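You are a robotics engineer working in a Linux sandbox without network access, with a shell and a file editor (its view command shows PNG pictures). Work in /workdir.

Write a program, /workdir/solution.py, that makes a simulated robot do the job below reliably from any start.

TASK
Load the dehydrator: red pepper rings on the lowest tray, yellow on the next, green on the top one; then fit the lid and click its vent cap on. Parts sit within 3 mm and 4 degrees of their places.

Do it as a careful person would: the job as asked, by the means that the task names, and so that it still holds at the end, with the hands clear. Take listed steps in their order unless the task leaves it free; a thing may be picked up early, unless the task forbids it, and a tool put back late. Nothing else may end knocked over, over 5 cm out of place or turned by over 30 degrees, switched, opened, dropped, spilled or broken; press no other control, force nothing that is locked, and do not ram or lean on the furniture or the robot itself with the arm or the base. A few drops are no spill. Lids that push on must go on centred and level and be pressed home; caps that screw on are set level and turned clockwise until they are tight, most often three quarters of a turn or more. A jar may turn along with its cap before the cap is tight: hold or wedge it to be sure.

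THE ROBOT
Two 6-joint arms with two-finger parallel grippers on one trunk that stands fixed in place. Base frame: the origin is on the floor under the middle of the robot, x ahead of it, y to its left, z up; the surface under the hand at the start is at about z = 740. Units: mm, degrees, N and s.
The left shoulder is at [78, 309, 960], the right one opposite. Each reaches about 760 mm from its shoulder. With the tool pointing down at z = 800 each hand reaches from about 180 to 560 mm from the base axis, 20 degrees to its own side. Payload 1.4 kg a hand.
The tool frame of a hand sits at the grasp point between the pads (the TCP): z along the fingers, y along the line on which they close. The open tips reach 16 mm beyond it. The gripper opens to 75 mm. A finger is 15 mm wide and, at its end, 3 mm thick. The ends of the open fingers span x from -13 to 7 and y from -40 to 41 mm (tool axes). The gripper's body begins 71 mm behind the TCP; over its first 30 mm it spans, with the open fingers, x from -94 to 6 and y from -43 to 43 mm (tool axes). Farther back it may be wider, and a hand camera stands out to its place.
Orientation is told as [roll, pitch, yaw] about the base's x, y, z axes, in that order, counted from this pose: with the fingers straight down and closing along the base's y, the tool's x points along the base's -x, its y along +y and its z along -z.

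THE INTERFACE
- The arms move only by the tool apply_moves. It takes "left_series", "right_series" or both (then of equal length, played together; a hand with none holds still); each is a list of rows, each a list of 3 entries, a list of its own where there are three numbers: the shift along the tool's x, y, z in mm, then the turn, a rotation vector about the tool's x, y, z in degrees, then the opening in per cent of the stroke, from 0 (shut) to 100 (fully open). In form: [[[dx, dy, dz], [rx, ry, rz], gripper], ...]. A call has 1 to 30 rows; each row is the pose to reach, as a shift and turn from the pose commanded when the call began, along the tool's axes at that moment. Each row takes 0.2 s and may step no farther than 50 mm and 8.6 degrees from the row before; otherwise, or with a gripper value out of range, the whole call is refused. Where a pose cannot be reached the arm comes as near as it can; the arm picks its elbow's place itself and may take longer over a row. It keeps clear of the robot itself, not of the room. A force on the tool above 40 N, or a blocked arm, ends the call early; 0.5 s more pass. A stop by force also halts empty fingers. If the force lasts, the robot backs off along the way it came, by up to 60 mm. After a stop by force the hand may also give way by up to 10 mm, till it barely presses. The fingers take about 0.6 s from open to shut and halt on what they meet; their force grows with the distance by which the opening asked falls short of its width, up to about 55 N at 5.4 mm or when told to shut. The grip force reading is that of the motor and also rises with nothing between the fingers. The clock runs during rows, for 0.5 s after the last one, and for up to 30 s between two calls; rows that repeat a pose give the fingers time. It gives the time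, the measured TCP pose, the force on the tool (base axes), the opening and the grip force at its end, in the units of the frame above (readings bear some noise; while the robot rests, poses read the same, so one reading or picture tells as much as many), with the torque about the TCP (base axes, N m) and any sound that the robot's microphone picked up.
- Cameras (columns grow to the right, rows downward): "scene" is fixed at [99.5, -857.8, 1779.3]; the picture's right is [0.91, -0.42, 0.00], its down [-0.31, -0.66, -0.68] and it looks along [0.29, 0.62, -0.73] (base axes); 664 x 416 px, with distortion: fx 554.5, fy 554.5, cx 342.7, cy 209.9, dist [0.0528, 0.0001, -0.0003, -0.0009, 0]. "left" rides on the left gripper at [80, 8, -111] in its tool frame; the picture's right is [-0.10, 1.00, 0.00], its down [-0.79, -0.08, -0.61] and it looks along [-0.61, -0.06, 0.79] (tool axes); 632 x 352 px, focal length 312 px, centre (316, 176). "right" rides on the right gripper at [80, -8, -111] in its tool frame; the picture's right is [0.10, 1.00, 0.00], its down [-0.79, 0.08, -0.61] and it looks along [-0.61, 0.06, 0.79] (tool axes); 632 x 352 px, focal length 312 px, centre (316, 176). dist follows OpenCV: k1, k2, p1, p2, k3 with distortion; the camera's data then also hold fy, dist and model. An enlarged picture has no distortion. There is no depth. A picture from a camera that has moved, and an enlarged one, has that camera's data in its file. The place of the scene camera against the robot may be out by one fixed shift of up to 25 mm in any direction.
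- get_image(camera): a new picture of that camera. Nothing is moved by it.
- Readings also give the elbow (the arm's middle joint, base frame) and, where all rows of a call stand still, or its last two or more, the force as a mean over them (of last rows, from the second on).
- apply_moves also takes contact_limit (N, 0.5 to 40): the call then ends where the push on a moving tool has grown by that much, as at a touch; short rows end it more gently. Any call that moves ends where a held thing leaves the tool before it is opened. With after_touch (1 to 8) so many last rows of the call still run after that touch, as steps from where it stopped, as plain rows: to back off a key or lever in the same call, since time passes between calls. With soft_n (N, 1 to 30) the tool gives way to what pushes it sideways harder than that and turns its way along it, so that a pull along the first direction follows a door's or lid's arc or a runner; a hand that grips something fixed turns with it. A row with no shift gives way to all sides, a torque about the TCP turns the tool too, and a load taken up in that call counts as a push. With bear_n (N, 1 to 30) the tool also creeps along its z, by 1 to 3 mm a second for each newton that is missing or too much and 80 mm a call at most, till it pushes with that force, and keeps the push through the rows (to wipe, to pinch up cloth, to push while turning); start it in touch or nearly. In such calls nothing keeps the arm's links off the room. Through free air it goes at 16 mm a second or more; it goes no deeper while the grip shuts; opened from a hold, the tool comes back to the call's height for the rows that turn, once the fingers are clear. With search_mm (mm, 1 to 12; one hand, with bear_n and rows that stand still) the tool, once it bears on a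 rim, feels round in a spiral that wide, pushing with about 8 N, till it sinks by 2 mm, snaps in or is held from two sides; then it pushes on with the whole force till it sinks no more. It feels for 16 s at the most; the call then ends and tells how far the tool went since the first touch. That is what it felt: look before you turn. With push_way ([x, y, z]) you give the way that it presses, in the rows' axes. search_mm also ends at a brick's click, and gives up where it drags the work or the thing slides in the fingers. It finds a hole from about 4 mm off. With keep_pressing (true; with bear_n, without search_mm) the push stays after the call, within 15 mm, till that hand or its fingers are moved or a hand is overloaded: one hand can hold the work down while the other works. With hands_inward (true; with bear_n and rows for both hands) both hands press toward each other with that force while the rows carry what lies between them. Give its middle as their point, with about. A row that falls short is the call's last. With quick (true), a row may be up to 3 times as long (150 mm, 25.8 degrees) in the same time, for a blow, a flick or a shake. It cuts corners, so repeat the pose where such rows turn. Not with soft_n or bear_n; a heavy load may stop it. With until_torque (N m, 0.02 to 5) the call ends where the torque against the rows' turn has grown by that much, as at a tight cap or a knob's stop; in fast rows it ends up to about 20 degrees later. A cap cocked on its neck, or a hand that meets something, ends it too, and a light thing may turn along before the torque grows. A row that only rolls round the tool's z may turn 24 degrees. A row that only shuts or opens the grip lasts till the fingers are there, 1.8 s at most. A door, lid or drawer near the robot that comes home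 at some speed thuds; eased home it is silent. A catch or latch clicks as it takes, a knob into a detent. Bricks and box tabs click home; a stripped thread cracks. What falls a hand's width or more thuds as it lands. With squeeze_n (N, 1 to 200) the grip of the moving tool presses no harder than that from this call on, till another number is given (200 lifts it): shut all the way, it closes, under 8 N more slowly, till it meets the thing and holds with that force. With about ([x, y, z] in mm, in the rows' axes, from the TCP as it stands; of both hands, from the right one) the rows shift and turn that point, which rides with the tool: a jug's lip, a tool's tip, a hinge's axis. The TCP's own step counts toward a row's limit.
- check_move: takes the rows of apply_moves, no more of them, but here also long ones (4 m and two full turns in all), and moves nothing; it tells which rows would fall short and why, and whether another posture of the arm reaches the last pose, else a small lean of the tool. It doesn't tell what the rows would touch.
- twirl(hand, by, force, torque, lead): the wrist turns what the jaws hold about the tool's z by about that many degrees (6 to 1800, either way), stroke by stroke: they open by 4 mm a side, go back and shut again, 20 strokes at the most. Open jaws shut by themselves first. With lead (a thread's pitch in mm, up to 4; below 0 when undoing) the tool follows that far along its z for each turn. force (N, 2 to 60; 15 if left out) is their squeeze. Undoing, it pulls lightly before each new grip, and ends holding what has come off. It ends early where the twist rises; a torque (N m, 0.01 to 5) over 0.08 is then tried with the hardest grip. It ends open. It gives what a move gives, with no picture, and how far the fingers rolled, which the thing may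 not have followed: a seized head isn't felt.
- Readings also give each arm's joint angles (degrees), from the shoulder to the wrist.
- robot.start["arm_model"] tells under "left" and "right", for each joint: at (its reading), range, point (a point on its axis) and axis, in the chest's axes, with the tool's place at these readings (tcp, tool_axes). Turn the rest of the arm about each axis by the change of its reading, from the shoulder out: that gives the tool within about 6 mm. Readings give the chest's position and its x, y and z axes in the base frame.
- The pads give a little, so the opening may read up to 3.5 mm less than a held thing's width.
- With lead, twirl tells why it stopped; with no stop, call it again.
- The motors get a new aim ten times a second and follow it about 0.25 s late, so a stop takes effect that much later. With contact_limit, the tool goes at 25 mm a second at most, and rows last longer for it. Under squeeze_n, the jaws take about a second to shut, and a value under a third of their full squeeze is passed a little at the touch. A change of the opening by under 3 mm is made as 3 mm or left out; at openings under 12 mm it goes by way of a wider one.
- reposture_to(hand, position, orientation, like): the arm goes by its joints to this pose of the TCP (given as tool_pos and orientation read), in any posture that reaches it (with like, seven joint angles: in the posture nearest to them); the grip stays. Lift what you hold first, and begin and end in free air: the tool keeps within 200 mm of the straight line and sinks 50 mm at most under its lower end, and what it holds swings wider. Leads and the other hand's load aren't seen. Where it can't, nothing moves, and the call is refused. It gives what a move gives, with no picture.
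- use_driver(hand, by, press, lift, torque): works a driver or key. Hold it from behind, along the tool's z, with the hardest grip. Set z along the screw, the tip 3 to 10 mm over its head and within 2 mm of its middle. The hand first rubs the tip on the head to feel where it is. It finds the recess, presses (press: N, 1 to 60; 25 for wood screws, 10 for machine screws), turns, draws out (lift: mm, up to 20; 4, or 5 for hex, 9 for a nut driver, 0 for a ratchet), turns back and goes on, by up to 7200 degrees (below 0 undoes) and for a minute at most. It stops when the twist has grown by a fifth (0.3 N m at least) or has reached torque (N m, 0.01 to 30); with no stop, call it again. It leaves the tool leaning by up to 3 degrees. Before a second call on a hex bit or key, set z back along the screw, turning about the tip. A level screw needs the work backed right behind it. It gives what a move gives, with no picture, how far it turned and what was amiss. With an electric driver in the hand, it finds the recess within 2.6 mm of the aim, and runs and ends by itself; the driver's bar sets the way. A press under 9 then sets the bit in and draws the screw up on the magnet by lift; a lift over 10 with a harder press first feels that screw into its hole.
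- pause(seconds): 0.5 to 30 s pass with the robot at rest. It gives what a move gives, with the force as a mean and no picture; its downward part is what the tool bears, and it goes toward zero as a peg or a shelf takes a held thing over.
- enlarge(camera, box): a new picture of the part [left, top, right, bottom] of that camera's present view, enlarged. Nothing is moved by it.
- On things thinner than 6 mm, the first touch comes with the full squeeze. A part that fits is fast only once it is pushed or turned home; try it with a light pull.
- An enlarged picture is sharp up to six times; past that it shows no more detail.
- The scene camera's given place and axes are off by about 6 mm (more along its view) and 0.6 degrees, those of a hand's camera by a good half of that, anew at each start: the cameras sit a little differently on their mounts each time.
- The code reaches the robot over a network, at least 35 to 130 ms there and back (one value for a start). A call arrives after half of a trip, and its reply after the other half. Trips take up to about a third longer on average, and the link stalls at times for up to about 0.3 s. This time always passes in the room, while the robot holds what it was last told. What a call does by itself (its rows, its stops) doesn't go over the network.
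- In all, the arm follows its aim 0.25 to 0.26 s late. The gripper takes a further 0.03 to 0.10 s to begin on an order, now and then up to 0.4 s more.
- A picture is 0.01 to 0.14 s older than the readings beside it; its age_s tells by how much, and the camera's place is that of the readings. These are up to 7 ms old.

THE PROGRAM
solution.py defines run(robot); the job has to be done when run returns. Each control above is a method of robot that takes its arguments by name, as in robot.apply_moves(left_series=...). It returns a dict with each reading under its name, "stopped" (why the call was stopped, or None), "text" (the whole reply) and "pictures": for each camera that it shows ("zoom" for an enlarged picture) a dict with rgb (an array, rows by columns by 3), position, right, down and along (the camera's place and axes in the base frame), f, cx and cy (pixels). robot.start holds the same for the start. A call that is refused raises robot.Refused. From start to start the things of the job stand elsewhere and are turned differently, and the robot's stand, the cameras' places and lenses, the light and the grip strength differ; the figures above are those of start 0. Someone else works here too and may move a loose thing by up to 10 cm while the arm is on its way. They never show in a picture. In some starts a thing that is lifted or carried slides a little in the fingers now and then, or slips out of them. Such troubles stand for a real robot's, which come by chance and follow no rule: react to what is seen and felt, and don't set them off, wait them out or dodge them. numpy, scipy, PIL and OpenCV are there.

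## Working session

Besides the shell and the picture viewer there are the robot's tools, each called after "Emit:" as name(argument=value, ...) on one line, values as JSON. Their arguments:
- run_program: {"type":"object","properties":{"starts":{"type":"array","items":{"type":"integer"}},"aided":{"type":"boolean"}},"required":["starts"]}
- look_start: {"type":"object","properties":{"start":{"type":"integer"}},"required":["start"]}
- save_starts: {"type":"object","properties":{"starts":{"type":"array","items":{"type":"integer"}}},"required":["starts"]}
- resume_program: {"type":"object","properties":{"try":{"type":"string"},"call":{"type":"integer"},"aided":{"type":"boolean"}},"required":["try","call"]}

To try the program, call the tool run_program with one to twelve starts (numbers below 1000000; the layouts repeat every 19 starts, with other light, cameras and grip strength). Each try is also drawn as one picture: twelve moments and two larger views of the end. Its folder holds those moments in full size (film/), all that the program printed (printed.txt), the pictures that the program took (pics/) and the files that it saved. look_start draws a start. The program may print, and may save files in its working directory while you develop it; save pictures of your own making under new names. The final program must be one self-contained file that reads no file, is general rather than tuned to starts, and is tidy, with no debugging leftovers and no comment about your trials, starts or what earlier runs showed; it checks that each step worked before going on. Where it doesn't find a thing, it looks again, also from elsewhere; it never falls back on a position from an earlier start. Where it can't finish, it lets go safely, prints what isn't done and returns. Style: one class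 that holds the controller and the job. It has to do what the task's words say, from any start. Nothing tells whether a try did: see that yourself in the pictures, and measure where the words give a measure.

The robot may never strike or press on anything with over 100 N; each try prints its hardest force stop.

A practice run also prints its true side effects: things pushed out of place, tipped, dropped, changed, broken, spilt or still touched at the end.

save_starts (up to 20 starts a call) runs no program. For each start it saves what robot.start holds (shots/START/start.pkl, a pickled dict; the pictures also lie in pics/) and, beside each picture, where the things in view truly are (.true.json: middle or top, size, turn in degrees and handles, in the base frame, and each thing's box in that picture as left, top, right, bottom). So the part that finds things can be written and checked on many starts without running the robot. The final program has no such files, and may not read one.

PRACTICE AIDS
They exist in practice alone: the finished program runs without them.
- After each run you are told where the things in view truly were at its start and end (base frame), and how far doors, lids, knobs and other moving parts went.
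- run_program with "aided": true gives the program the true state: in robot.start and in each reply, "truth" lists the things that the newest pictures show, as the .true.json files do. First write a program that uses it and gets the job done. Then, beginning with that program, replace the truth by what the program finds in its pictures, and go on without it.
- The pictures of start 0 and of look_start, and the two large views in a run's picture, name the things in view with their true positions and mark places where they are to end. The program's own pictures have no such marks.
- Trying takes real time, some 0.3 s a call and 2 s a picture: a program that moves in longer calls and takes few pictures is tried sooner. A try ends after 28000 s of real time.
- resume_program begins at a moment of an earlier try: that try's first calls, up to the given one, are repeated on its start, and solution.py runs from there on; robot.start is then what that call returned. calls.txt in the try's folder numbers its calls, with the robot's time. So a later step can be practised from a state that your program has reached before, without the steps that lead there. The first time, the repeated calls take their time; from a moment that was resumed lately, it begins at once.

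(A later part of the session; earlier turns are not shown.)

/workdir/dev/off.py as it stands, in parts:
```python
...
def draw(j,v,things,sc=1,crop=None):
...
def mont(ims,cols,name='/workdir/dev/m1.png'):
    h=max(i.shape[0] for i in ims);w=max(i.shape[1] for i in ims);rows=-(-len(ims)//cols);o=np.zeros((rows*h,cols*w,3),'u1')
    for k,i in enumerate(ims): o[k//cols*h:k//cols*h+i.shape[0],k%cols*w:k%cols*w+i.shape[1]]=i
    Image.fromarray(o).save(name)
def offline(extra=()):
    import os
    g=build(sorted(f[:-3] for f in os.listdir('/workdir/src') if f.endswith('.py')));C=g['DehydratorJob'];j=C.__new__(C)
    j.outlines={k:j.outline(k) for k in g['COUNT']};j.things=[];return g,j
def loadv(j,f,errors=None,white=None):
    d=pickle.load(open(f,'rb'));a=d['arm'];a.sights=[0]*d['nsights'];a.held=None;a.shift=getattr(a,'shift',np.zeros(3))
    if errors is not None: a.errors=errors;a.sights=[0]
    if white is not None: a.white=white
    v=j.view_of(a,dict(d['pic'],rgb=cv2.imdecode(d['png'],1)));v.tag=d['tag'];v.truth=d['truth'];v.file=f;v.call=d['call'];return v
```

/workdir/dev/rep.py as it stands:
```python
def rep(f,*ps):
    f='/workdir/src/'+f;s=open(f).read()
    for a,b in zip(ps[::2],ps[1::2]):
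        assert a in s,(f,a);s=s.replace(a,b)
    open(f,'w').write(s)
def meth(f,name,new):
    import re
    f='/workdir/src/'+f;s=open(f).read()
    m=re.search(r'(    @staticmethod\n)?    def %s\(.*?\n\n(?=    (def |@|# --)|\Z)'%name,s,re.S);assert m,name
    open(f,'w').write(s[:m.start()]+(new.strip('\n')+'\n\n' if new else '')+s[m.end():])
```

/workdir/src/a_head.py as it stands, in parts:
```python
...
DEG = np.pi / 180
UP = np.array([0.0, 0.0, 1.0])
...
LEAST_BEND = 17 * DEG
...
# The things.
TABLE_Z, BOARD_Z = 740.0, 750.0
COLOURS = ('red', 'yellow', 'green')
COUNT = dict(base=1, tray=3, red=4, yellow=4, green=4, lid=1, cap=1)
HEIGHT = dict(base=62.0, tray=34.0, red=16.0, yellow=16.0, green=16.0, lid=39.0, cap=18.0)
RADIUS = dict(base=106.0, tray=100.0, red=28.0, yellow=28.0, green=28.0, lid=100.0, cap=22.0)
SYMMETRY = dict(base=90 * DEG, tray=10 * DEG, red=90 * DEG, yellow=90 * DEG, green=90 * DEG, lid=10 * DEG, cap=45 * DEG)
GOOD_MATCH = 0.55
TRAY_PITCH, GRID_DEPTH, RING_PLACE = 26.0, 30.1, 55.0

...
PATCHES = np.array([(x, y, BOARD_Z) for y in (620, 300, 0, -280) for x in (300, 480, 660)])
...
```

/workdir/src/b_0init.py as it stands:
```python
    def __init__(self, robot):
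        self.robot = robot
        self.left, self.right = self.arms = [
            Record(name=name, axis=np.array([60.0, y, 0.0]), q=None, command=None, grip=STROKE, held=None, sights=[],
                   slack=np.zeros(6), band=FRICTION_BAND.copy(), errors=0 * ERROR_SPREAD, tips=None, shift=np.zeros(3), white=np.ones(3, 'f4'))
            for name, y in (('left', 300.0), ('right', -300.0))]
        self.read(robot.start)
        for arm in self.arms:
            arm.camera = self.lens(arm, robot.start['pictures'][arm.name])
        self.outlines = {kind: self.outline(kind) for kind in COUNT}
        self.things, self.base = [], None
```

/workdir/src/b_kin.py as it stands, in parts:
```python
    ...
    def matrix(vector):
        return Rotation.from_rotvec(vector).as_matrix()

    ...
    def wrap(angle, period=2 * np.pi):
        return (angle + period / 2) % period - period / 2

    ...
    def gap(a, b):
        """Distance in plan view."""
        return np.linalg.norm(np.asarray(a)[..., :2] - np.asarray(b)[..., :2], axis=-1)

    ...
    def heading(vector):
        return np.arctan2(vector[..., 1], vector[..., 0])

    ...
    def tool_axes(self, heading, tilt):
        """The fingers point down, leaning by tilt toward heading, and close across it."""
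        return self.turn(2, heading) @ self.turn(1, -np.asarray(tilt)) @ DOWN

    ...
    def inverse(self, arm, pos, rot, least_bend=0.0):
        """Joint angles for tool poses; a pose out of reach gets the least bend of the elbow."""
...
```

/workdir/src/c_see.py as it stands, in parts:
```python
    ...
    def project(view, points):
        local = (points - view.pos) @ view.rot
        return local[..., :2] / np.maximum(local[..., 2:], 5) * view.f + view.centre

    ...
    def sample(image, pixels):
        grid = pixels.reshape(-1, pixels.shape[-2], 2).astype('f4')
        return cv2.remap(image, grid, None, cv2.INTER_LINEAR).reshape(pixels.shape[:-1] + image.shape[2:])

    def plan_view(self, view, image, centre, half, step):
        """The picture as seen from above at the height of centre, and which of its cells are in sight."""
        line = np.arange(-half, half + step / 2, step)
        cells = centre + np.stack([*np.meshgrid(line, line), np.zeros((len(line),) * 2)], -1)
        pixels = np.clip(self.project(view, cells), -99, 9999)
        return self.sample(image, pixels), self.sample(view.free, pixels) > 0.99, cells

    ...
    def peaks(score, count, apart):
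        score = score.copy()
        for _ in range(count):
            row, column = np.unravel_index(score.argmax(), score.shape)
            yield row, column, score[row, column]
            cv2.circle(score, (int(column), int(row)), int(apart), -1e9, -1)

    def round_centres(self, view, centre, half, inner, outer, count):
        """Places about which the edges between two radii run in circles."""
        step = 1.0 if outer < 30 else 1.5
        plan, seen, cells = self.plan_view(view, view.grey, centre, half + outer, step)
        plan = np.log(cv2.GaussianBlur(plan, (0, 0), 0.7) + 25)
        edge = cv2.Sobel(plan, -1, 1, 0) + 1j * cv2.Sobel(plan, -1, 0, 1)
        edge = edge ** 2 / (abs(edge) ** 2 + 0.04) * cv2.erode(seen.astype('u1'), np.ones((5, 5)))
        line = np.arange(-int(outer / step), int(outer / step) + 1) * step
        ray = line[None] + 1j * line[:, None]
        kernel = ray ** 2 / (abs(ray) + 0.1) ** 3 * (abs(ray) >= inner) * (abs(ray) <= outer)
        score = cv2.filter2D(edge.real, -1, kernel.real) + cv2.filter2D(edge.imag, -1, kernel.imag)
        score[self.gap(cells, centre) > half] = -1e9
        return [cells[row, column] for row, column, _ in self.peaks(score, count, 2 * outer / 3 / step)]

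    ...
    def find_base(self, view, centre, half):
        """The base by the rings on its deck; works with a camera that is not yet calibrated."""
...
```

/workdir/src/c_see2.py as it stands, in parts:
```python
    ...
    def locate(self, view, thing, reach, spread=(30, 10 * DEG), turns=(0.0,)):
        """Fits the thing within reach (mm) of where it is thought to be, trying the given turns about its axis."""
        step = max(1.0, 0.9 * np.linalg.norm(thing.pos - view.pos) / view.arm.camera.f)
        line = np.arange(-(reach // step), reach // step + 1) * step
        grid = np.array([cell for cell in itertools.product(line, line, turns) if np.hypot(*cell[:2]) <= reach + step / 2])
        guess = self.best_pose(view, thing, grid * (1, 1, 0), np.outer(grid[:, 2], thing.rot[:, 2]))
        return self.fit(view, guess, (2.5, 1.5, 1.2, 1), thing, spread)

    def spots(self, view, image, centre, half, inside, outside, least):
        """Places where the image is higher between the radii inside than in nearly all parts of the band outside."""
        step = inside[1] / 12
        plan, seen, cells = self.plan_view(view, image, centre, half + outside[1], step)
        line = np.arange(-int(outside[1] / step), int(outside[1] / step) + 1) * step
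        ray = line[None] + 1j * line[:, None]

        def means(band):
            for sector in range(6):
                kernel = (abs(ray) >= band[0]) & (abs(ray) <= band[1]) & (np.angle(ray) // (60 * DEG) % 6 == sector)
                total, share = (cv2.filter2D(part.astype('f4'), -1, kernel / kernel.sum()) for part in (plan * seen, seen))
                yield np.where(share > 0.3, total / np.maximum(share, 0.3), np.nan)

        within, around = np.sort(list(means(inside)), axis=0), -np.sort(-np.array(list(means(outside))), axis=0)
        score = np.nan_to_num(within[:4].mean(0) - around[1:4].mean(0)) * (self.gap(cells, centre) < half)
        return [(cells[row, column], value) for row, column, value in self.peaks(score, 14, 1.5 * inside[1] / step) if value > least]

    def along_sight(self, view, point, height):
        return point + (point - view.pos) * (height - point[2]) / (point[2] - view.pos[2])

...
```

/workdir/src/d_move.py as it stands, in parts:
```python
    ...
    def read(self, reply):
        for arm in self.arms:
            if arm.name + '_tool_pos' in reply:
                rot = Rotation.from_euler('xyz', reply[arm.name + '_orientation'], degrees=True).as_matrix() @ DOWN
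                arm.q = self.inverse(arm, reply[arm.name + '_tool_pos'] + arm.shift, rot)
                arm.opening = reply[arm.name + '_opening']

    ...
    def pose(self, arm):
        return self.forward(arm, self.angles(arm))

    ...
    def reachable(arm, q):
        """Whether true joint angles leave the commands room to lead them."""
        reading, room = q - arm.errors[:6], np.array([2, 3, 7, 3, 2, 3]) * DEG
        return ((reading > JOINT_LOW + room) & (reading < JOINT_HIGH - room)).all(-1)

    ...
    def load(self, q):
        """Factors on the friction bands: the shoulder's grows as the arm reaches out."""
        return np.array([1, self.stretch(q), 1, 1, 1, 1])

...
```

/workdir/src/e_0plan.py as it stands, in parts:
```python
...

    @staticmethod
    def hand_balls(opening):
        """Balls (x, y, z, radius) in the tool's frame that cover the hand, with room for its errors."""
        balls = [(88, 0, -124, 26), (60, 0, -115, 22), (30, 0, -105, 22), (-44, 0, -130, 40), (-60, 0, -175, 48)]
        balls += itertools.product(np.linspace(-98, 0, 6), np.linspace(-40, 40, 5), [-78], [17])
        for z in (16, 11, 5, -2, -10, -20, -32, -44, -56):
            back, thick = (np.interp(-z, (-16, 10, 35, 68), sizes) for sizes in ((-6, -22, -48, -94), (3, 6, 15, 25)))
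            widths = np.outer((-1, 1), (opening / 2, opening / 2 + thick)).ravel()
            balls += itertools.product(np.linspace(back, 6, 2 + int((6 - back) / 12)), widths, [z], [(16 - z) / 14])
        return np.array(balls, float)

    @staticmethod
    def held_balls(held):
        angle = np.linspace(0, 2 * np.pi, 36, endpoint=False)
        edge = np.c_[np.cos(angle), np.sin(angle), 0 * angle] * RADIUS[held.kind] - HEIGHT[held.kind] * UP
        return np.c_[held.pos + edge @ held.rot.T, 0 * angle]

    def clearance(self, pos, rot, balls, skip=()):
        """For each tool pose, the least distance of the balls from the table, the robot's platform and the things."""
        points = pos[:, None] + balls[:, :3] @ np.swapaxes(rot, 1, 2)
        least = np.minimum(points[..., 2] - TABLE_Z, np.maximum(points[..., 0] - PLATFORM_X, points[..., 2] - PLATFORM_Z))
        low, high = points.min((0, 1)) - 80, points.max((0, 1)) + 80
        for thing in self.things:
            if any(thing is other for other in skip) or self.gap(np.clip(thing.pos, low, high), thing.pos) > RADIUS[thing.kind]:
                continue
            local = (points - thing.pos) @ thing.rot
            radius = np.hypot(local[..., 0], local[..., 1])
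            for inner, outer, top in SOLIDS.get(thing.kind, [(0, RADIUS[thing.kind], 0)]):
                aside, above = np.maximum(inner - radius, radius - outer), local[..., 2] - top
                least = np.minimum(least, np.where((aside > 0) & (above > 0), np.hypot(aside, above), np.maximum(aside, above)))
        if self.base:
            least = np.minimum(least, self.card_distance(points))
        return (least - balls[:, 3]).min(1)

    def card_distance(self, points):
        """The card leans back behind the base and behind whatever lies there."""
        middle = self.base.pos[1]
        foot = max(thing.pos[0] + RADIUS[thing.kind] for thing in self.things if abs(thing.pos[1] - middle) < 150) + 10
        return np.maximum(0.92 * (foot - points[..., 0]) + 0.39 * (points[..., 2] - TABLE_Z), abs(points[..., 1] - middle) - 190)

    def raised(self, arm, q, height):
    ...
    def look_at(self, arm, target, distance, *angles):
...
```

```bash
cd /workdir/dev && python3 - <<'E'
from rep import *
rep('c_see2.py','''    def along_sight(''','''    def circle_votes(self, view, kind, centre, half, least):
        """Places at the height of centre where the picture has the edges of this kind of thing."""
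        step, outline, image = 1.5, self.outlines[kind], np.log(view.grey + 15)
        levels, score = np.unique(outline[:, 2]), 0
        for z in levels:
            plan, seen, cells = self.plan_view(view, image, centre + z * UP, half + 100, step)
            edge = np.array([cv2.Sobel(plan, -1, *order) for order in ((1, 0), (0, 1))]) * cv2.erode(seen.astype('u1'), np.ones((3, 3)))
            edge /= np.hypot(*edge) + 0.5
            points = outline[outline[:, 2] == z]
            for axis in (0, 1):
                kernel = np.zeros((141, 141), 'f4')
                np.add.at(kernel, tuple(70 + np.round(points[:, 1::-1] / step).astype(int).T), points[:, 3 + axis] * points[:, 6])
                score += cv2.filter2D(edge[axis], -1, kernel / len(points) / len(levels), borderType=cv2.BORDER_CONSTANT)
        score *= self.gap(cells, centre) < half
        return [(np.r_[cells[row, column, :2], centre[2]], value) for row, column, value in self.peaks(score, 4, 100 / step) if value > least]

    def along_sight(''')
E
cat > q6.py <<'E'
from off import *
g,j=offline();globals().update(g);R={}
def kind(t):
    n=t['name'];return ([k for k in COUNT if k in n.split()[-1] or (k in COLOURS and n.startswith(k))]+[''])[0]
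EX={'012_start0':[('lid',744,-228),('cap',315,195)],'012_start8':[('lid',707,-87),('cap',354,240)],'012_start9':[('cap',305,160)]}
for d in sys.argv[1:]:
    V=[loadv(j,f) for f in sorted(glob.glob(f'../runs/{d}/v*.pkl'))];T=list({tuple(t['centre']):t for v in V for t in v.truth}.values());best={}
    T+=[dict(name=k,centre=(x,y,750)) for k,x,y in EX.get(d,[])];t0=time.time()
    for v in V:
        if 'survey' not in v.tag: continue
        c=np.r_[[float(x) for x in v.tag.split()[1:]],745];r,gr,b=np.log(v.rgb+6).transpose(2,0,1)
        pep=np.clip(np.max([(r-gr-.55)/.4,(gr-b-.65)/.5,(gr-np.maximum(r,b))/.12],0),0,1);grey=np.exp(-(np.maximum(r-b,0)/.3)**2)
        for name,ks,S in(('ring',COLOURS,j.spots(v,pep,c+10*UP,260,(18,28),(37,44),.05)),('cap',['cap'],j.spots(v,grey,c+8*UP,260,(0,18),(32,40),.05)),
            ('tray',['tray'],j.circle_votes(v,'tray',c+29*UP,260,.05)),('lid',['lid'],j.circle_votes(v,'lid',c+34*UP,260,.05))):
            for p,val in S:
                t=min([t for t in T if kind(t) in ks],key=lambda t:j.gap(t['centre'],p),default=None);e=j.gap(t['centre'],p) if t else 999
                R.setdefault((name,bool(e<30)),[]).append((val,e))
                if e<30 and val>best.get(tuple(t['centre']),(0,))[0]: best[tuple(t['centre'])]=(val,e,kind(t))
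    print(d,'%.1fs'%(time.time()-t0),' '.join('%s%.2f/%d'%(b[2][0],b[0],b[1]) for b in sorted(best.values(),key=lambda b:b[2])))
for k,r in sorted(R.items()):
    r=np.array(r);print(k,len(r),np.percentile(r[:,0],[0,5,25,50,75,95,99,100]),np.percentile(r[:,1],[50,90,100]))
E
python3 q6.py 012_start0 012_start8 012_start9
```

```text
012_start0 5.4s c0.90/7 g0.76/7 g0.82/6 g0.63/3 g0.91/15 l0.66/16 r0.67/8 r0.64/8 r0.59/5 r0.68/8 t0.52/20 t0.50/17 t0.60/26 y0.60/14 y0.88/6 y0.83/5 y0.84/16
012_start8 5.3s g0.63/6 g0.97/6 g0.82/4 g0.58/2 l0.67/7 r0.78/7 r0.76/4 r0.45/7 r0.77/4 t0.59/5 t0.53/1 t0.49/4 y0.95/9 y0.89/5 y0.67/5 y0.96/1
012_start9 5.2s c0.76/24 g0.75/6 g0.79/6 g0.84/3 g0.95/12 l0.61/9 r0.94/4 r0.62/7 r0.57/4 r0.63/13 t0.63/15 t0.59/15 t0.52/18 y0.82/10 y0.41/3 y0.41/3 y0.44/9
('cap', False) 500 [0.08 0.12 0.21 0.32 0.45 0.67 0.81 0.89] [444.49 654.51 836.95]
('cap', True) 4 [0.52 0.53 0.58 0.68 0.79 0.88 0.9  0.9 ] [12.38 22.51 24.82]
('lid', False) 136 [0.07 0.1  0.14 0.16 0.18 0.31 0.35 0.38] [ 427.82  818.03 1060.51]
('lid', True) 8 [0.41 0.45 0.55 0.59 0.65 0.67 0.67 0.67] [10.17 15.18 16.62]
('ring', False) 111 [0.05 0.06 0.1  0.18 0.23 0.32 0.56 0.58] [ 48.03 280.11 400.79]
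('ring', True) 101 [0.07 0.21 0.41 0.62 0.78 0.93 0.96 0.97] [ 7.61 24.07 29.94]
('tray', False) 117 [0.05 0.06 0.08 0.1  0.11 0.22 0.24 0.25] [419.24 778.73 920.74]
('tray', True) 24 [0.14 0.16 0.27 0.5  0.53 0.6  0.62 0.63] [15.54 25.59 27.74]
```

```bash
cd /workdir/dev && cat > q7.py <<'E'
from off import *
g,j=offline();globals().update(g);C=[]
for d in sys.argv[1:]:
    for f in sorted(glob.glob(f'../runs/{d}/v*.pkl')):
        v=loadv(j,f)
        if 'survey' not in v.tag: continue
        c=np.r_[[float(x) for x in v.tag.split()[1:]],745];r,gr,b=np.log(v.rgb+6).transpose(2,0,1);grey=np.exp(-(np.maximum(r-b,0)/.3)**2)
        for p,val in j.spots(v,grey,c+8*UP,260,(0,18),(32,40),.45):
            b=j.locate(v,Record(kind='cap',pos=p+5*UP,rot=np.eye(3)),8,(3,2*DEG),np.arange(0,45,7.5)*DEG)
            im=j.plan_view(v,v.rgb,p,60,.8)[0];im=np.clip(255*(im/255)**.7,0,255).astype('u1');u=v.pos-p
            cv2.putText(im,'%s %.2f %.2f %d'%(d[-2:],val,b.match,np.degrees(np.arctan2(np.hypot(*u[:2]),u[2]))),(2,12),0,.42,(255,255,0));C.append((val,im))
C.sort(key=lambda c:-c[0]);mont([c[1] for c in C[:40]],10)
E
python3 q7.py 012_start0 012_start8 012_start9 && echo ok
```

```text
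ok
```

View /workdir/dev/m1.png

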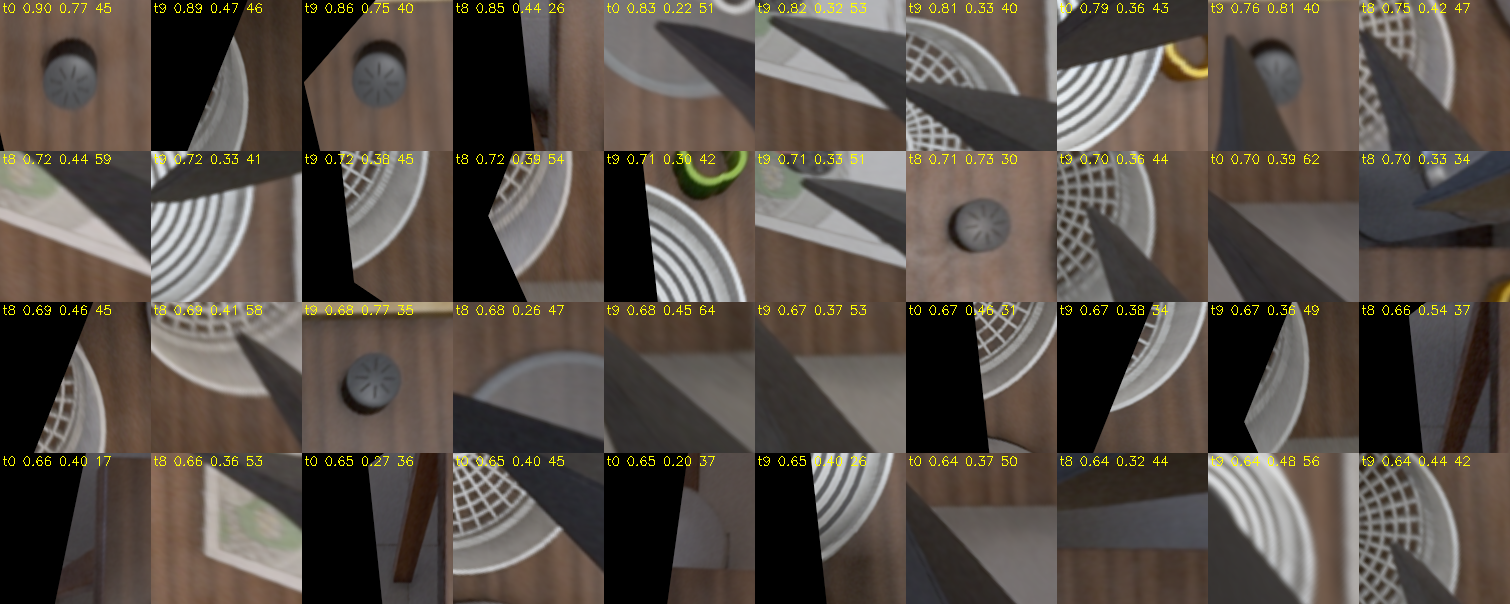

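```bash
cd /workdir/dev && python3 - <<'E'
from rep import *
s=open('../src/c_see2.py').read();s=s[:s.index('    def along_sight(')];open('../src/c_see2.py','w').write(s)
rep('c_see2.py',"within[:4].mean(0) - around[1:4].mean(0)","within[:5].mean(0) - around[1:5].mean(0)",
"return [(cells[row, column], value) for row","return [cells[row, column] for row","[(np.r_[cells[row, column, :2], centre[2]], value) for row","[np.r_[cells[row, column, :2], centre[2]] for row")
open('../src/c_see2.py','a').write('''    @staticmethod
    def tints(view):
        """How much each pixel looks like a pepper, like something grey and like the cutting board (0 to 1)."""
        red, green, blue = np.log(view.rgb + 6).transpose(2, 0, 1)
        pepper = np.max([(red - green - 0.55) / 0.4, (green - blue - 0.65) / 0.5, (green - np.maximum(red, blue)) / 0.12], 0)
        grey = np.exp(-(np.maximum(red - blue, 0) / 0.3) ** 2)
        return Record(pepper=np.clip(pepper, 0, 1), grey=grey, board=np.clip((2 * green - red - blue) / 0.3, 0, 1))

    def ring_colour(self, view, ring):
        outer, inner = self.outlines[ring.kind][:144, :3].reshape(2, -1, 3)
        pixels = self.project(view, ring.pos + (outer + inner) / 2 @ ring.rot.T)
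        colours = self.sample(view.rgb, pixels)[self.sample(view.free, pixels) > 0.99] + 2
        colours = np.maximum(colours - colours[:, 2:] / 2, 1)
        return COLOURS[np.searchsorted((0.45, 1.0), np.median(colours[:, 1] / colours[:, 0]))]

    def find_ring(self, view, middle):
        """The ring whose wall is seen about that point; it may lean on the board's edge or on something else."""
        found, turns = [], np.arange(-45, 45, 10) * DEG
        near = np.linalg.norm(middle - view.pos) < 300
        for lean in [0 * UP, *self.turn(2, np.arange(6) * 60 * DEG)[:, 0] * 17 * DEG]:
            ring = Record(kind='red', pos=middle + 8 * self.matrix(lean)[:, 2], rot=self.matrix(lean))
            found.append(self.locate(view, ring, 7, (8, 8 * DEG) if near else (1, DEG), turns))
            if found[0].match > 0.75 or not near:
                break
        return max(found, key=lambda ring: ring.match - 0.2 * self.lean(ring.rot))

    def on_floor(self, view, point, height):
        """The point moved along the line of sight to that height over what it stands on."""
        return point + (point - view.pos) * (self.floor(point) + height - point[2]) / (point[2] - view.pos[2])

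    def discover(self, view, centre, half, kinds):
        """All things of these kinds that the picture shows within half of centre, a point of the floor."""
        found, tints = [], self.tints(view)
        if set(kinds) & set(COLOURS):
            for middle in self.spots(view, tints.pepper, centre + 10 * UP, half, (18, 28), (37, 44), 0.25):
                found.append(self.find_ring(view, middle - 2 * UP if centre[2] > BOARD_Z else self.on_floor(view, middle, 8)))
                found[-1].kind = found[-1].shown > 0.3 and self.ring_colour(view, found[-1])
        if 'cap' in kinds:
            for middle in self.spots(view, tints.grey, centre + 12 * UP, half, (0, 18), (32, 40), 0.3):
                cap = Record(kind='cap', pos=self.on_floor(view, middle, 13) + 5 * UP, rot=np.eye(3))
                found.append(self.locate(view, cap, 8, (3, 2 * DEG), np.arange(0, 45, 7.5) * DEG))
        for kind in {'tray', 'lid'} & set(kinds):
            for top in self.circle_votes(view, kind, centre + HEIGHT[kind] * UP, half, LEAST_VOTES[kind]):
                found.append(self.locate(view, Record(kind=kind, pos=self.on_floor(view, top, HEIGHT[kind]), rot=np.eye(3)), 5, (8, 3 * DEG)))
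        return [thing for thing in found if thing.kind in kinds and thing.match > LEAST_MATCH[thing.kind] and thing.shown > 0.5]

''')
rep('a_head.py',"GOOD_MATCH = 0.55\n","""LOOSE = ('tray', *COLOURS, 'lid', 'cap')
LEAST_VOTES = dict(tray=0.3, lid=0.4)
LEAST_MATCH = dict(base=0.6, tray=0.6, red=0.45, yellow=0.45, green=0.45, lid=0.55, cap=0.6)
""")
E
cat > ../src/f_track.py <<'E'
    # ---------------------------------------------------------------- keeping track of things

    def inside_board(self, point):
        """How far inside the cutting board's outline the point is (below 0: outside)."""
        return -1e3 if self.board is None else cv2.pointPolygonTest(self.board, (float(point[0]), float(point[1])), True)

    def floor(self, point):
        return BOARD_Z if self.inside_board(point) > 0 else TABLE_Z

    def find_board(self, views):
        """The outline of the largest patch of light wood."""
        total = count = 0
        for view in views:
            tints = self.tints(view)
            plan, seen, cells = self.plan_view(view, tints.board * (1 - tints.pepper), np.array([450, 0, BOARD_Z]), 450, 4)
            weight = seen / np.linalg.norm(cells - view.pos, axis=2) ** 6
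            total, count = total + weight * plan, count + weight
        wood = cv2.morphologyEx((total > 0.5 * count).astype('u1'), cv2.MORPH_OPEN, np.ones((5, 5)))
        _, patches, sizes, _ = cv2.connectedComponentsWithStats(wood)
        if len(sizes) > 1 and sizes[1:, 4].max() > 1000:
            self.board = cv2.convexHull(cells[patches == 1 + sizes[1:, 4].argmax(), :2].astype('f4'))

    def hide_stack(self, view):
        """A copy of the view in which what the dehydrator covers counts as not in sight."""
        rim = self.outlines['base'][:120:4, :3] * 1.06 + self.base.pos * (1, 1, 0)
        corners = self.project(view, np.vstack([rim + z * UP for z in (TABLE_Z, self.stack[-1].pos[2])]))
        free = cv2.fillConvexPoly(view.free.copy(), cv2.convexHull(np.clip(corners, -9999, 9999).astype('i4')), 0)
        return Record(**{**vars(view), 'free': free})

    def loose(self, *kinds):
        return [thing for thing in self.things if thing.kind in kinds and not thing.placed]

    def forget(self, thing):
        self.things = [other for other in self.things if other is not thing]

    def note(self, view, centre, half, kinds=LOOSE, nearest_wins=False):
        """Brings the list of loose things up to date with a picture; returns those that it shows."""
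        shown = []
        for found in self.discover(self.hide_stack(view), np.r_[centre[:2], (TABLE_Z + BOARD_Z) / 2], half, kinds):
            found.placed, found.range = False, np.linalg.norm(found.pos - view.pos) ** 2 / (view.pos - found.pos)[2] / found.shown
            alike = COLOURS if found.kind in COLOURS else ('tray', 'lid') if found.kind != 'cap' else ('cap',)
            known = min(self.loose(*alike), key=lambda thing: self.gap(thing.pos, found.pos), default=None)
            if known is None or self.gap(known.pos, found.pos) > 1.4 * RADIUS[found.kind]:
                known = found
                self.things.append(found)
            elif found.kind == 'lid' != known.kind or nearest_wins and found.range > known.range:
                continue
            vars(known).update(vars(found))
            shown.append(known)
            if abs(found.pos[1] - self.base.pos[1]) < CARD_HALF_WIDTH - 40:
                self.card_foot = max(self.card_foot, found.pos[0] + RADIUS[found.kind] + 8)
        return shown

    def nearer_arm(self, point):
        return self.left if point[1] > 100 else self.right

    def survey(self):
        """Looks over the whole table for the board and the loose things."""
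        views = [self.look_at(self.nearer_arm(patch), patch, 360) for patch in PATCHES[::-1]]
        self.find_board([view for view in views if view])
        for view, patch in zip(views, PATCHES[::-1]):
            if view:
                self.note(view, patch, 250, nearest_wins=True)
        for kind in LOOSE:
            self.search(kind, COUNT[kind], self.base.pos)

    def search(self, kind, count, near):
        """Looks from ever new sides, nearest places first, till so many loose things of the kind are known."""
        patches = sorted(PATCHES, key=lambda patch: self.gap(patch, near))
        for turn, patch in itertools.product((30, -30), patches):
            if len(self.loose(kind)) >= count:
                break
            view = self.look_at(self.nearer_arm(patch), patch, 330, turn)
            if view:
                self.note(view, patch, 250)
        return len(self.loose(kind)) >= count

    def inspect(self, arm, thing):
        """Looks closely at a loose thing and its neighbours; forgets it if it is no longer there."""
        for turn, distance in ((0, 150), (25, 260)):
            view = self.look_at(arm, thing.pos, distance + 2 * RADIUS[thing.kind], turn)
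            if view and any(thing is other for other in self.note(view, thing.pos, 140)):
                return True
        self.forget(thing)
        return False

E
python3 - <<'E'
from rep import *
meth('e_0plan.py','card_distance','''
    def card_distance(self, points):
        """The card leans back behind the base and behind whatever lies there."""
        before = 0.92 * (self.card_foot - points[..., 0]) + 0.39 * (points[..., 2] - TABLE_Z)
        return np.maximum(before, abs(points[..., 1] - self.base.pos[1]) - CARD_HALF_WIDTH)
''')
rep('e_0plan.py',"        if self.base:\n","        if self.stack:\n")
rep('a_head.py',"TABLE_Z, BOARD_Z = 740.0, 750.0\n","TABLE_Z, BOARD_Z, CARD_HALF_WIDTH = 740.0, 750.0, 190.0\n")
rep('b_0init.py',"        self.things, self.base = [], None\n","        self.things, self.stack = [], []\n        self.base = self.board = self.card_foot = None\n")
E
cat > q8.py <<'E'
from off import *
g,j=offline();globals().update(g);ims=[]
def kind(t):
    n=t['name'];return ([k for k in COUNT if k in n.split()[-1] or (k in COLOURS and n.startswith(k))]+[''])[0]
for d in sys.argv[1:]:
    V=[loadv(j,f) for f in sorted(glob.glob(f'../runs/{d}/v*.pkl'))];T=list({tuple(t['centre']):t for v in V for t in v.truth}.values());t0=time.time()
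    b=j.find_base(loadv(j,V[1].file,V[-1].arm.errors),np.array([460,270,802.]),220);b.placed=True
    j.base=b;j.things=[b];j.stack=[b];j.board=None;j.card_foot=b.pos[0]+116
    S=[v for v in V if 'survey' in v.tag];j.find_board(S)
    for v in S: j.note(v,np.r_[[float(x) for x in v.tag.split()[1:]],745],250,nearest_wins=True)
    o=[]
    for b in sorted(j.things,key=lambda t:t.kind):
        t=min([t for t in T if kind(t)==b.kind],key=lambda t:j.gap(t['centre'],b.pos),default=None)
        e=None if t is None else b.pos-t['centre']-HEIGHT[b.kind]/2*UP
        o.append('%s%.2f'%(b.kind[0],b.match)+('(%d,%d,%d y%d)'%(*e,j.wrap(j.heading(b.rot[:,0])-t['yaw']*DEG,SYMMETRY[b.kind])/DEG) if e is not None and np.hypot(*e[:2])<30 else ' ??%d,%d'%tuple(b.pos[:2])))
    print(d,'%.1fs'%(time.time()-t0),np.array(cv2.minAreaRect(j.board)[1]),j.board[:,0].min(0),j.board[:,0].max(0),' '.join(o))
E
python3 q8.py 012_start0 012_start8 012_start9
```

```text
Traceback (most recent call last):
  File "/workdir/dev/q8.py", line 16, in <module>
    print(d,'%.1fs'%(time.time()-t0),np.array(cv2.minAreaRect(j.board)[1]),j.board[:,0].min(0),j.board[:,0].max(0),' '.join(o))
                                              ~~~~~~~~~~~~~~~^^^^^^^^^
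cv2.error: OpenCV(4.12.0) /io/opencv/modules/imgproc/src/convhull.cpp:143: error: (-215:Assertion failed) total >= 0 && (depth == CV_32F || depth == CV_32S) in function 'convexHull'
```

```bash
cd /workdir/dev && cat > q9.py <<'E'
from off import *
g,j=offline();globals().update(g);ims=[]
for s,ks in((0,(20,21,23,24)),(8,(20,21,23,24)),(9,(20,21,23,24))):
    for k in ks:
        v=loadv(j,f'../runs/012_start{s}/v%03d.pkl'%k);r,gr,b=np.log(v.rgb+6).transpose(2,0,1);y=2*gr-r-b
        ims.append(cv2.resize(np.hstack([draw(j,v,[]),np.dstack([np.clip(100+400*y,0,255).astype('u1')]*3)]),None,fx=.5,fy=.5))
        if k==20: print(v.rgb[40,350],y[40,350],v.rgb[190,300],y[190,300])
mont(ims,3)
E
python3 q9.py
```

```text
[150.67 129.02  97.34] 0.118701935 [73.75 53.69 42.33] -0.07861376
[67.67 56.17 50.58] -0.07540512 [52.11 36.97 27.38] -0.04901862
[139.17 117.38  86.24] 0.12818718 [76.58 78.59 81.97] -0.01523304
```

View /workdir/dev/m1.png

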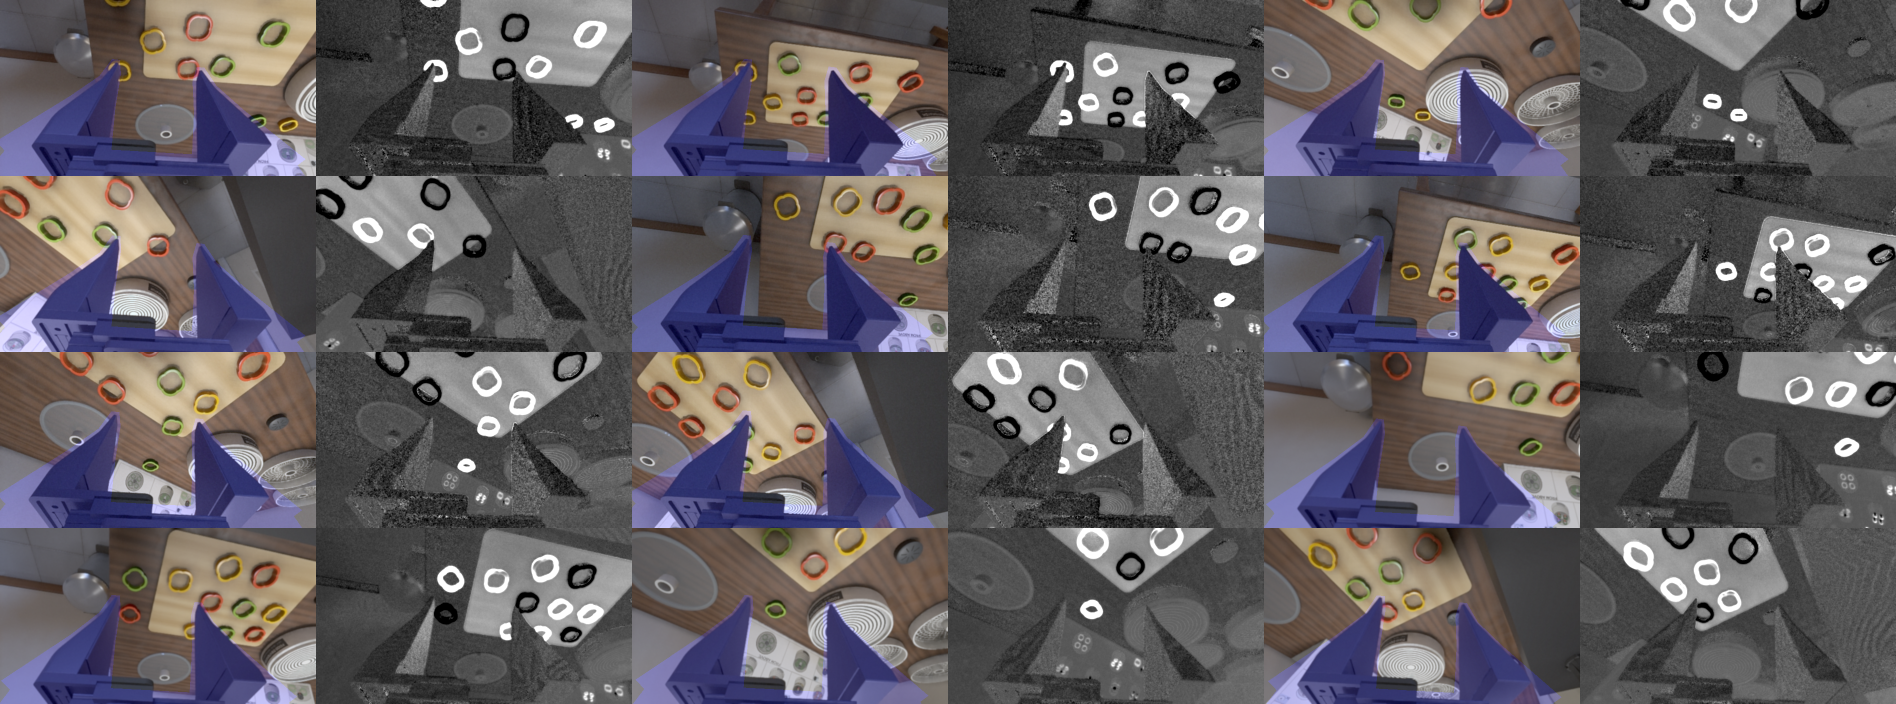

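```bash
cd /workdir/dev && sed -i 's|(2 \* green - red - blue) / 0.3|(2 * green - red - blue) / 0.12|' ../src/c_see2.py && python3 q8.py 012_start0 012_start8 012_start9
```

```text
012_start0 8.3s [268.72 357.04] [ 268. -322.] [552.  38.] b0.99(-11,9,0 y0) c0.82 ??299,203 g0.73(-7,-1,0 y3) g0.78(-4,5,0 y1) g0.90(0,1,0 y1) g0.51(-9,6,0 y1) l0.81 ??739,-211 r0.79(-4,3,0 y3) r0.53(-2,0,0 y4) r0.72(-4,3,0 y2) r0.59(-6,8,-9 y0) t0.93(-13,14,1 y4) t0.97(-16,7,0 y4) t0.96(-18,11,0 y3) y0.85(0,2,0 y1) y0.53(-2,11,0 y27) y0.94(-11,15,0 y0) y0.60 ??770,308
012_start8 8.2s [268.03 361.15] [ 264. -226.] [536. 134.] b0.99(-2,1,0 y1) c0.66 ??331,268 g0.81(-5,1,0 y0) g0.88(-4,-7,-1 y0) g0.50(-2,4,0 y0) g0.94(-3,0,-1 y0) g0.53 ??854,294 l0.84 ??702,-92 r0.80(-5,0,0 y0) r0.86(-7,-2,0 y-2) r0.79(-3,5,0 y1) r0.87(-4,0,0 y0) t0.93(-2,5,0 y0) t0.79(-2,0,1 y1) t0.83(-2,1,2 y3) y0.76(-6,-1,0 y0) y0.84(-7,-2,-1 y0) y0.56(-3,4,0 y0) y0.78(-4,0,0 y0)
012_start9 8.8s [361.17 271.12] [ 200. -286.] [472.  78.] b0.99(13,-2,0 y-1) c0.76 ??280,135 g0.78(7,-4,-1 y-2) g0.62(0,-2,0 y0) g0.51(7,-14,0 y-1) g0.86(8,2,0 y0) l0.80(0,-7,-5 y-4) r0.61(0,-6,0 y-1) r0.57(7,3,0 y-3) r0.85(1,-2,0 y-3) r0.83(9,-6,0 y0) t0.94(15,-4,0 y0) t0.96(14,-1,1 y0) t0.91(18,-2,2 y3) y0.66(2,-8,0 y1) y0.79(3,-1,0 y-1) y0.81(1,-2,0 y0) y0.73(10,2,0 y-1) y0.53 ??717,385
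```

```bash
cd /workdir/dev && python3 - <<'E'
from rep import *
rep('c_see2.py',"""                found.append(self.find_ring(view, middle - 2 * UP if centre[2] > BOARD_Z else self.on_floor(view, middle, 8)))
                found[-1].kind = found[-1].shown > 0.3 and self.ring_colour(view, found[-1])
""","""                if not self.is_print(view, tints, middle):
                    ring = self.find_ring(view, middle - 2 * UP if centre[2] > BOARD_Z else self.on_floor(view, middle, 8))
                    ring.kind = ring.shown > 0.3 and self.ring_colour(view, ring)
                    found.append(ring)
""","""    def on_floor(""","""    def is_print(self, view, tints, middle):
        \"\"\"A ring with white all around it that lies in no tray is one of the card's drawings.\"\"\"
        pixels = self.project(view, middle + 0.42 * self.outlines['base'][:120, :3])
        around = self.sample(tints.grey, pixels)[self.sample(view.free, pixels) > 0.99]
        return (around > 0.6).sum() > 0.6 * len(around) and all(
            self.gap(thing.pos, middle) > 95 for thing in self.things if thing.kind in ('base', 'tray', 'lid'))

    def on_floor(""")
rep('a_head.py',"LEAST_VOTES =","""# How each kind is held: the opening to take it with, how deep the fingertips reach below its top,
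# the squeeze in N and the most that the fingers may lean when it is put in its place.
RING_GRIP = Record(opening=72.0, depth=12.5, squeeze=5, most_tilt=35 * DEG, step=15 * DEG)
GRIPS = dict(red=RING_GRIP, yellow=RING_GRIP, green=RING_GRIP,
             tray=Record(opening=56.0, depth=26.0, squeeze=30, most_tilt=30 * DEG, step=10 * DEG),
             lid=Record(opening=56.0, depth=16.0, squeeze=30, most_tilt=25 * DEG, step=10 * DEG),
             cap=Record(opening=62.0, depth=14.0, squeeze=25, most_tilt=15 * DEG, step=15 * DEG))
WIDTH = dict(tray=34.0, red=53.0, yellow=53.0, green=53.0, lid=34.0, cap=43.0)
TILTS = np.arange(-10, 56, 5) * DEG
LEAST_VOTES =""")
E
cat > ../src/g_grip.py <<'E'
    # ---------------------------------------------------------------- choosing grips

    def grips(self, kind):
        """Tool poses in a thing's own frame, by heading and tilt."""
        heading, tilt = np.meshgrid(np.arange(0, 2 * np.pi - 0.01, GRIPS[kind].step), TILTS, indexing='ij')
        back = -9 * np.sin(tilt)
        height = -GRIPS[kind].depth + 16 * np.cos(tilt) + 6 * abs(np.sin(tilt))
        return np.stack([back * np.cos(heading), back * np.sin(heading), height], -1), self.tool_axes(heading, tilt)

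    def pose_costs(self, arm, pos, rot, opening, skip):
        """How awkward tool poses are, for the arm and among the things; infinite where they are impossible."""
        q = self.inverse(arm, pos, rot)
        cost = (0.015 * abs(q[..., 5]) + 0.03 * abs(q[..., 4]) + 0.1 * np.maximum(40 * DEG - q[..., 2], 0)) / DEG
        cost += (np.arccos(np.clip(-rot[..., 2, 2], -1, 1)) / (25 * DEG)) ** 2
        good = self.reachable(arm, q) & (q[..., 2] > LEAST_BEND) & self.reachable(arm, self.inverse(arm, pos + 15 * UP, rot))
        if good.any():
            room = self.clearance(pos[good] + 4 * UP, rot[good], self.hand_balls(opening), skip)
            cost[good] += np.where(room > 1.5, 0.6 * np.maximum(7 - room, 0), np.inf)
        return np.where(good, cost, np.inf)

    def grip_costs(self, arm, thing, at=None):
        """The cost of each grip for taking the thing, or for setting it down at a pose."""
        (pos, rot), pose = self.grips(thing.kind), at or thing
        opening = WIDTH[thing.kind] + 10 if at else GRIPS[thing.kind].opening
        skip = [thing] if at or RADIUS[thing.kind] < 50 else []
        cost = self.pose_costs(arm, pose.pos + pos @ pose.rot.T, pose.rot @ rot, opening, skip)
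        if thing.kind in COLOURS:
            cost += np.resize([0, 0.8, 1.2, 0.8, 1.2, 0.8], len(cost))[:, None]
        return cost

    def best_grip(self, arm, thing, target=None):
        """The cheapest grip that also lets the hand set the thing down at the target, as (cost, pos, rot)."""
        cost = self.grip_costs(arm, thing)
        if target:
            alike = round(SYMMETRY[thing.kind] / GRIPS[thing.kind].step)
            placing = self.grip_costs(arm, thing, target) + np.where(TILTS > GRIPS[thing.kind].most_tilt + DEG, np.inf, 0)
            cost += np.resize(placing.reshape(-1, alike, len(TILTS)).min(0), cost.shape)
        best = np.unravel_index(cost.argmin(), cost.shape)
        pos, rot = self.grips(thing.kind)
        return Record(cost=cost[best], pos=pos[best], rot=rot[best])

    def holding_pose(self, arm, target, turns):
        """The handiest tool pose that puts the held thing at the target, turned by one of turns; and that turn."""
        rot = target.rot @ self.turn(2, turns) @ arm.held.rot.T
        pos = target.pos - rot @ arm.held.pos
        cost = self.pose_costs(arm, pos, rot, arm.opening + 10, [])
        return turns[cost.argmin()], cost.min()

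    def free_spots(self, thing):
        """Flat and clear places on the table that the left arm reaches well, the best first."""
        radius, spots = RADIUS[thing.kind], []
        others = [other for other in self.things if other is not thing]
        for spot in np.array(list(itertools.product(range(290, 540, 15), range(-210, 640, 15))), float):
            room = min(self.gap(spot, other.pos) - RADIUS[other.kind] - radius - 50 * (other is self.base) for other in others)
            inside, reach = self.inside_board(spot), self.gap(spot, self.left.axis)
            if room > 12 and 300 < reach < 560 and (inside > 22 + radius / 5 or inside < -radius - 28):
                cost = abs(reach - 430) / 60 + self.gap(spot, thing.pos) / 200 + max(40 - room, 0) / 10 + max(330 - spot[0], 0) / 30
                spots.append((cost, np.r_[spot, self.floor(spot) + HEIGHT[thing.kind]]))
        return [spot for _, spot in sorted(spots, key=lambda spot: spot[0])]

    def plan_relay(self, arm, thing, target):
        """A grip and a spot on the table from which the left arm can take the thing on to the target."""
        if self.best_grip(arm, thing).cost == np.inf:
            return None
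        taking, (pos, rot), tried, plans = self.grip_costs(arm, thing), self.grips(thing.kind), [], []
        for spot in self.free_spots(thing):
            if len(tried) > 25 or len(plans) > 3:
                break
            if self.gap(spot, arm.axis) > 620 or any(self.gap(spot, other) < 40 for other in tried):
                continue
            tried.append(spot)
            there = Record(kind=thing.kind, pos=spot, rot=self.turn(2, self.heading(spot - self.left.axis)))
            cost = taking + self.grip_costs(arm, thing, there).min(0)
            best = np.unravel_index(cost.argmin(), cost.shape)
            if cost[best] < np.inf:
                things, self.things = self.things, [other for other in self.things if other is not thing]
                onward, self.things = self.best_grip(self.left, there, target).cost, things
                if onward < np.inf:
                    plans.append(Record(cost=cost[best] + onward, pos=pos[best], rot=rot[best], target=there))
        return min(plans, key=lambda plan: plan.cost, default=None)

E
cat > q10.py <<'E'
from off import *
g,j=offline();globals().update(g)
def kind(t):
    n=t['name'];return ([k for k in COUNT if k in n.split()[-1] or (k in COLOURS and n.startswith(k))]+[''])[0]
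j.left,j.right=j.arms=[Record(name=n,axis=np.array([60.,y,0]),errors=np.zeros(15)) for n,y in(('left',300),('right',-300))]
for s in range(19):
    T={}
    for f in glob.glob(f'../shots/{s}/pics/*.true.json'):
        for t in json.load(open(f))['things']: T[tuple(t['centre'])]=t
    j.things=[Record(kind=kind(t),pos=np.array(t['centre'])+HEIGHT[kind(t)]/2*UP,rot=j.turn(2,t['yaw']*DEG),placed='base' in t['name']) for t in T.values() if kind(t)]
    j.base=[t for t in j.things if t.placed][0];j.stack=[j.base];j.board=None
    j.card_foot=max(t.pos[0]+RADIUS[t.kind]+8 for t in j.things if abs(t.pos[1]-j.base.pos[1])<150);o=[];t0=time.time()
    for lev,col in enumerate(COLOURS):
        top=Record(kind='tray',pos=j.base.pos+26*(lev+1)*UP,rot=j.base.rot,placed=True)
        t=min(j.loose('tray'),key=lambda t:j.gap(t.pos,j.left.axis));c=j.best_grip(j.left,t,top).cost
        o.append('T%.0f'%c if c<np.inf else 'T[%.0f]'%j.best_grip(j.left,t).cost);j.forget(t);j.things.append(top);j.stack.append(top)
        for k,t in enumerate(j.loose(col)):
            tg=Record(kind=col,pos=top.pos+j.base.rot@j.turn(2,(45+90*k)*DEG)@[55,0,-14.1],rot=j.base.rot,placed=True)
            c=j.best_grip(j.left,t,tg).cost
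            if c<np.inf: o.append('%.0f'%c)
            else:
                c=[j.best_grip(a,t).cost for a in j.arms];o.append('LR'[np.argmin(c)]+'%.0f'%min(c)+('(%d,%d)'%tuple(t.pos[:2]) if min(c)==np.inf else ''))
            j.forget(t);j.things.append(tg)
    print(s,' '.join(o),'%.1fs'%(time.time()-t0))
E
python3 q8.py 012_start0 012_start8 012_start9 | grep -o '. *[0-9.]* ??[-0-9,]*' | tr '\n' ' '; python3 q10.py
```

```text
c0.82 ??299,203 l0.81 ??739,-211 c0.66 ??331,268 l0.84 ??702,-92 c0.76 ??280,135 0 T2 11 5 R0 3 T0 Linf(684,164) R0 R0 R1 T2 Linf(683,56) R0 3 9 0.4s
1 T2 4 7 R0 3 T1 3 4 2 9 T4 3 6 8 3 0.5s
2 T2 6 4 7 3 T0 2 R1 3 R0 T1 3 6 3 3 0.5s
3 T2 5 4 8 3 T3 8 6 2 9 T4 4 R4 3 2 0.5s
4 T2 5 4 11 3 T0 2 4 2 6 T3 3 R0 2 3 0.5s
5 T2 8 4 10 3 T0 3 R0 3 9 T2 10 R0 5 4 0.5s
6 T2 8 4 10 3 T[3] 4 4 2 8 T[4] R3 4 Linf(668,345) 2 0.4s
7 T2 4 5 6 3 T0 3 5 2 3 T1 6 R1 2 3 0.5s
8 T2 6 R0 10 3 T2 3 R0 3 8 T[inf] 3 5 L6 3 0.4s
9 T2 5 3 R1 4 T0 3 8 3 6 T1 9 R0 4 2 0.5s
10 T2 R1 4 R0 3 T0 2 8 5 R0 T1 3 6 9 4 0.5s
11 T2 5 4 4 3 T1 L4 R0 R0 R1 T1 6 6 4 R1 0.5s
12 T2 5 4 9 3 T1 2 6 3 R0 T1 9 10 4 3 0.5s
13 T2 4 4 7 3 T1 8 R0 3 R0 T[4] 5 7 2 3 0.5s
14 T2 4 4 L7 3 T1 3 R0 2 4 T3 2 6 3 R1 0.5s
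15 T2 9 4 6 3 T2 3 5 3 R0 T[3] 3 5 3 0.4s
16 T2 6 4 7 3 T1 12 6 12 R0 T2 3 5 3 3 0.5s
17 T2 5 5 R0 8 T0 7 6 3 R0 T2 3 7 3 3 0.4s
18 T2 5 4 7 3 T6 3 R0 2 R0 T[3] Linf(585,105) 7 4 3 0.5s
```

```bash
cd /workdir/dev && cat > q11.py <<'E'
exec(open('q10.py').read().split('for s in range(19)')[0])
def load(s):
    T={}
    for f in glob.glob(f'../shots/{s}/pics/*.true.json'):
        for t in json.load(open(f))['things']: T[tuple(t['centre'])]=t
    j.things=[Record(kind=kind(t),pos=np.array(t['centre'])+HEIGHT[kind(t)]/2*UP,rot=j.turn(2,t['yaw']*DEG),placed='base' in t['name']) for t in T.values() if kind(t)]
    j.base=[t for t in j.things if t.placed][0];j.stack=[j.base];j.board=None
    j.card_foot=max(t.pos[0]+RADIUS[t.kind]+8 for t in j.things if abs(t.pos[1]-j.base.pos[1])<150)
if __name__=='__main__':
  for s in range(19):
    load(s)
    for t in j.loose(*COLOURS):
        o=[]
        for lev in range(4):
            j.things.append(Record(kind='base',pos=j.base.pos+26*lev*UP,rot=j.base.rot,placed=True));o.append(min(j.best_grip(a,t).cost for a in j.arms));j.things.pop()
        if max(o)>8:
            a=j.left;p,R=j.grips(t.kind);p=t.pos+p@t.rot.T;R=t.rot@R;q=j.inverse(a,p,R);ok=j.reachable(a,q)&(q[...,2]>LEAST_BEND)
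            print(s,t.kind,t.pos[:2],np.array(o),'reach',ok.sum(),'room',j.clearance(p[ok]+4*UP,R[ok],j.hand_balls(72),[t]).max() if ok.any() else None)
E
python3 q11.py
```

```text
0 yellow [684. 164.] [inf inf inf inf] reach 23 room -8.731168897425764
0 green [683.  56.] [inf inf inf inf] reach 12 room -5.369766542550792
6 green [668. 345.] [inf inf inf inf] reach 38 room -0.2564434701785103
18 green [585. 105.] [inf inf inf inf] reach 73 room -11.939068954874559
```

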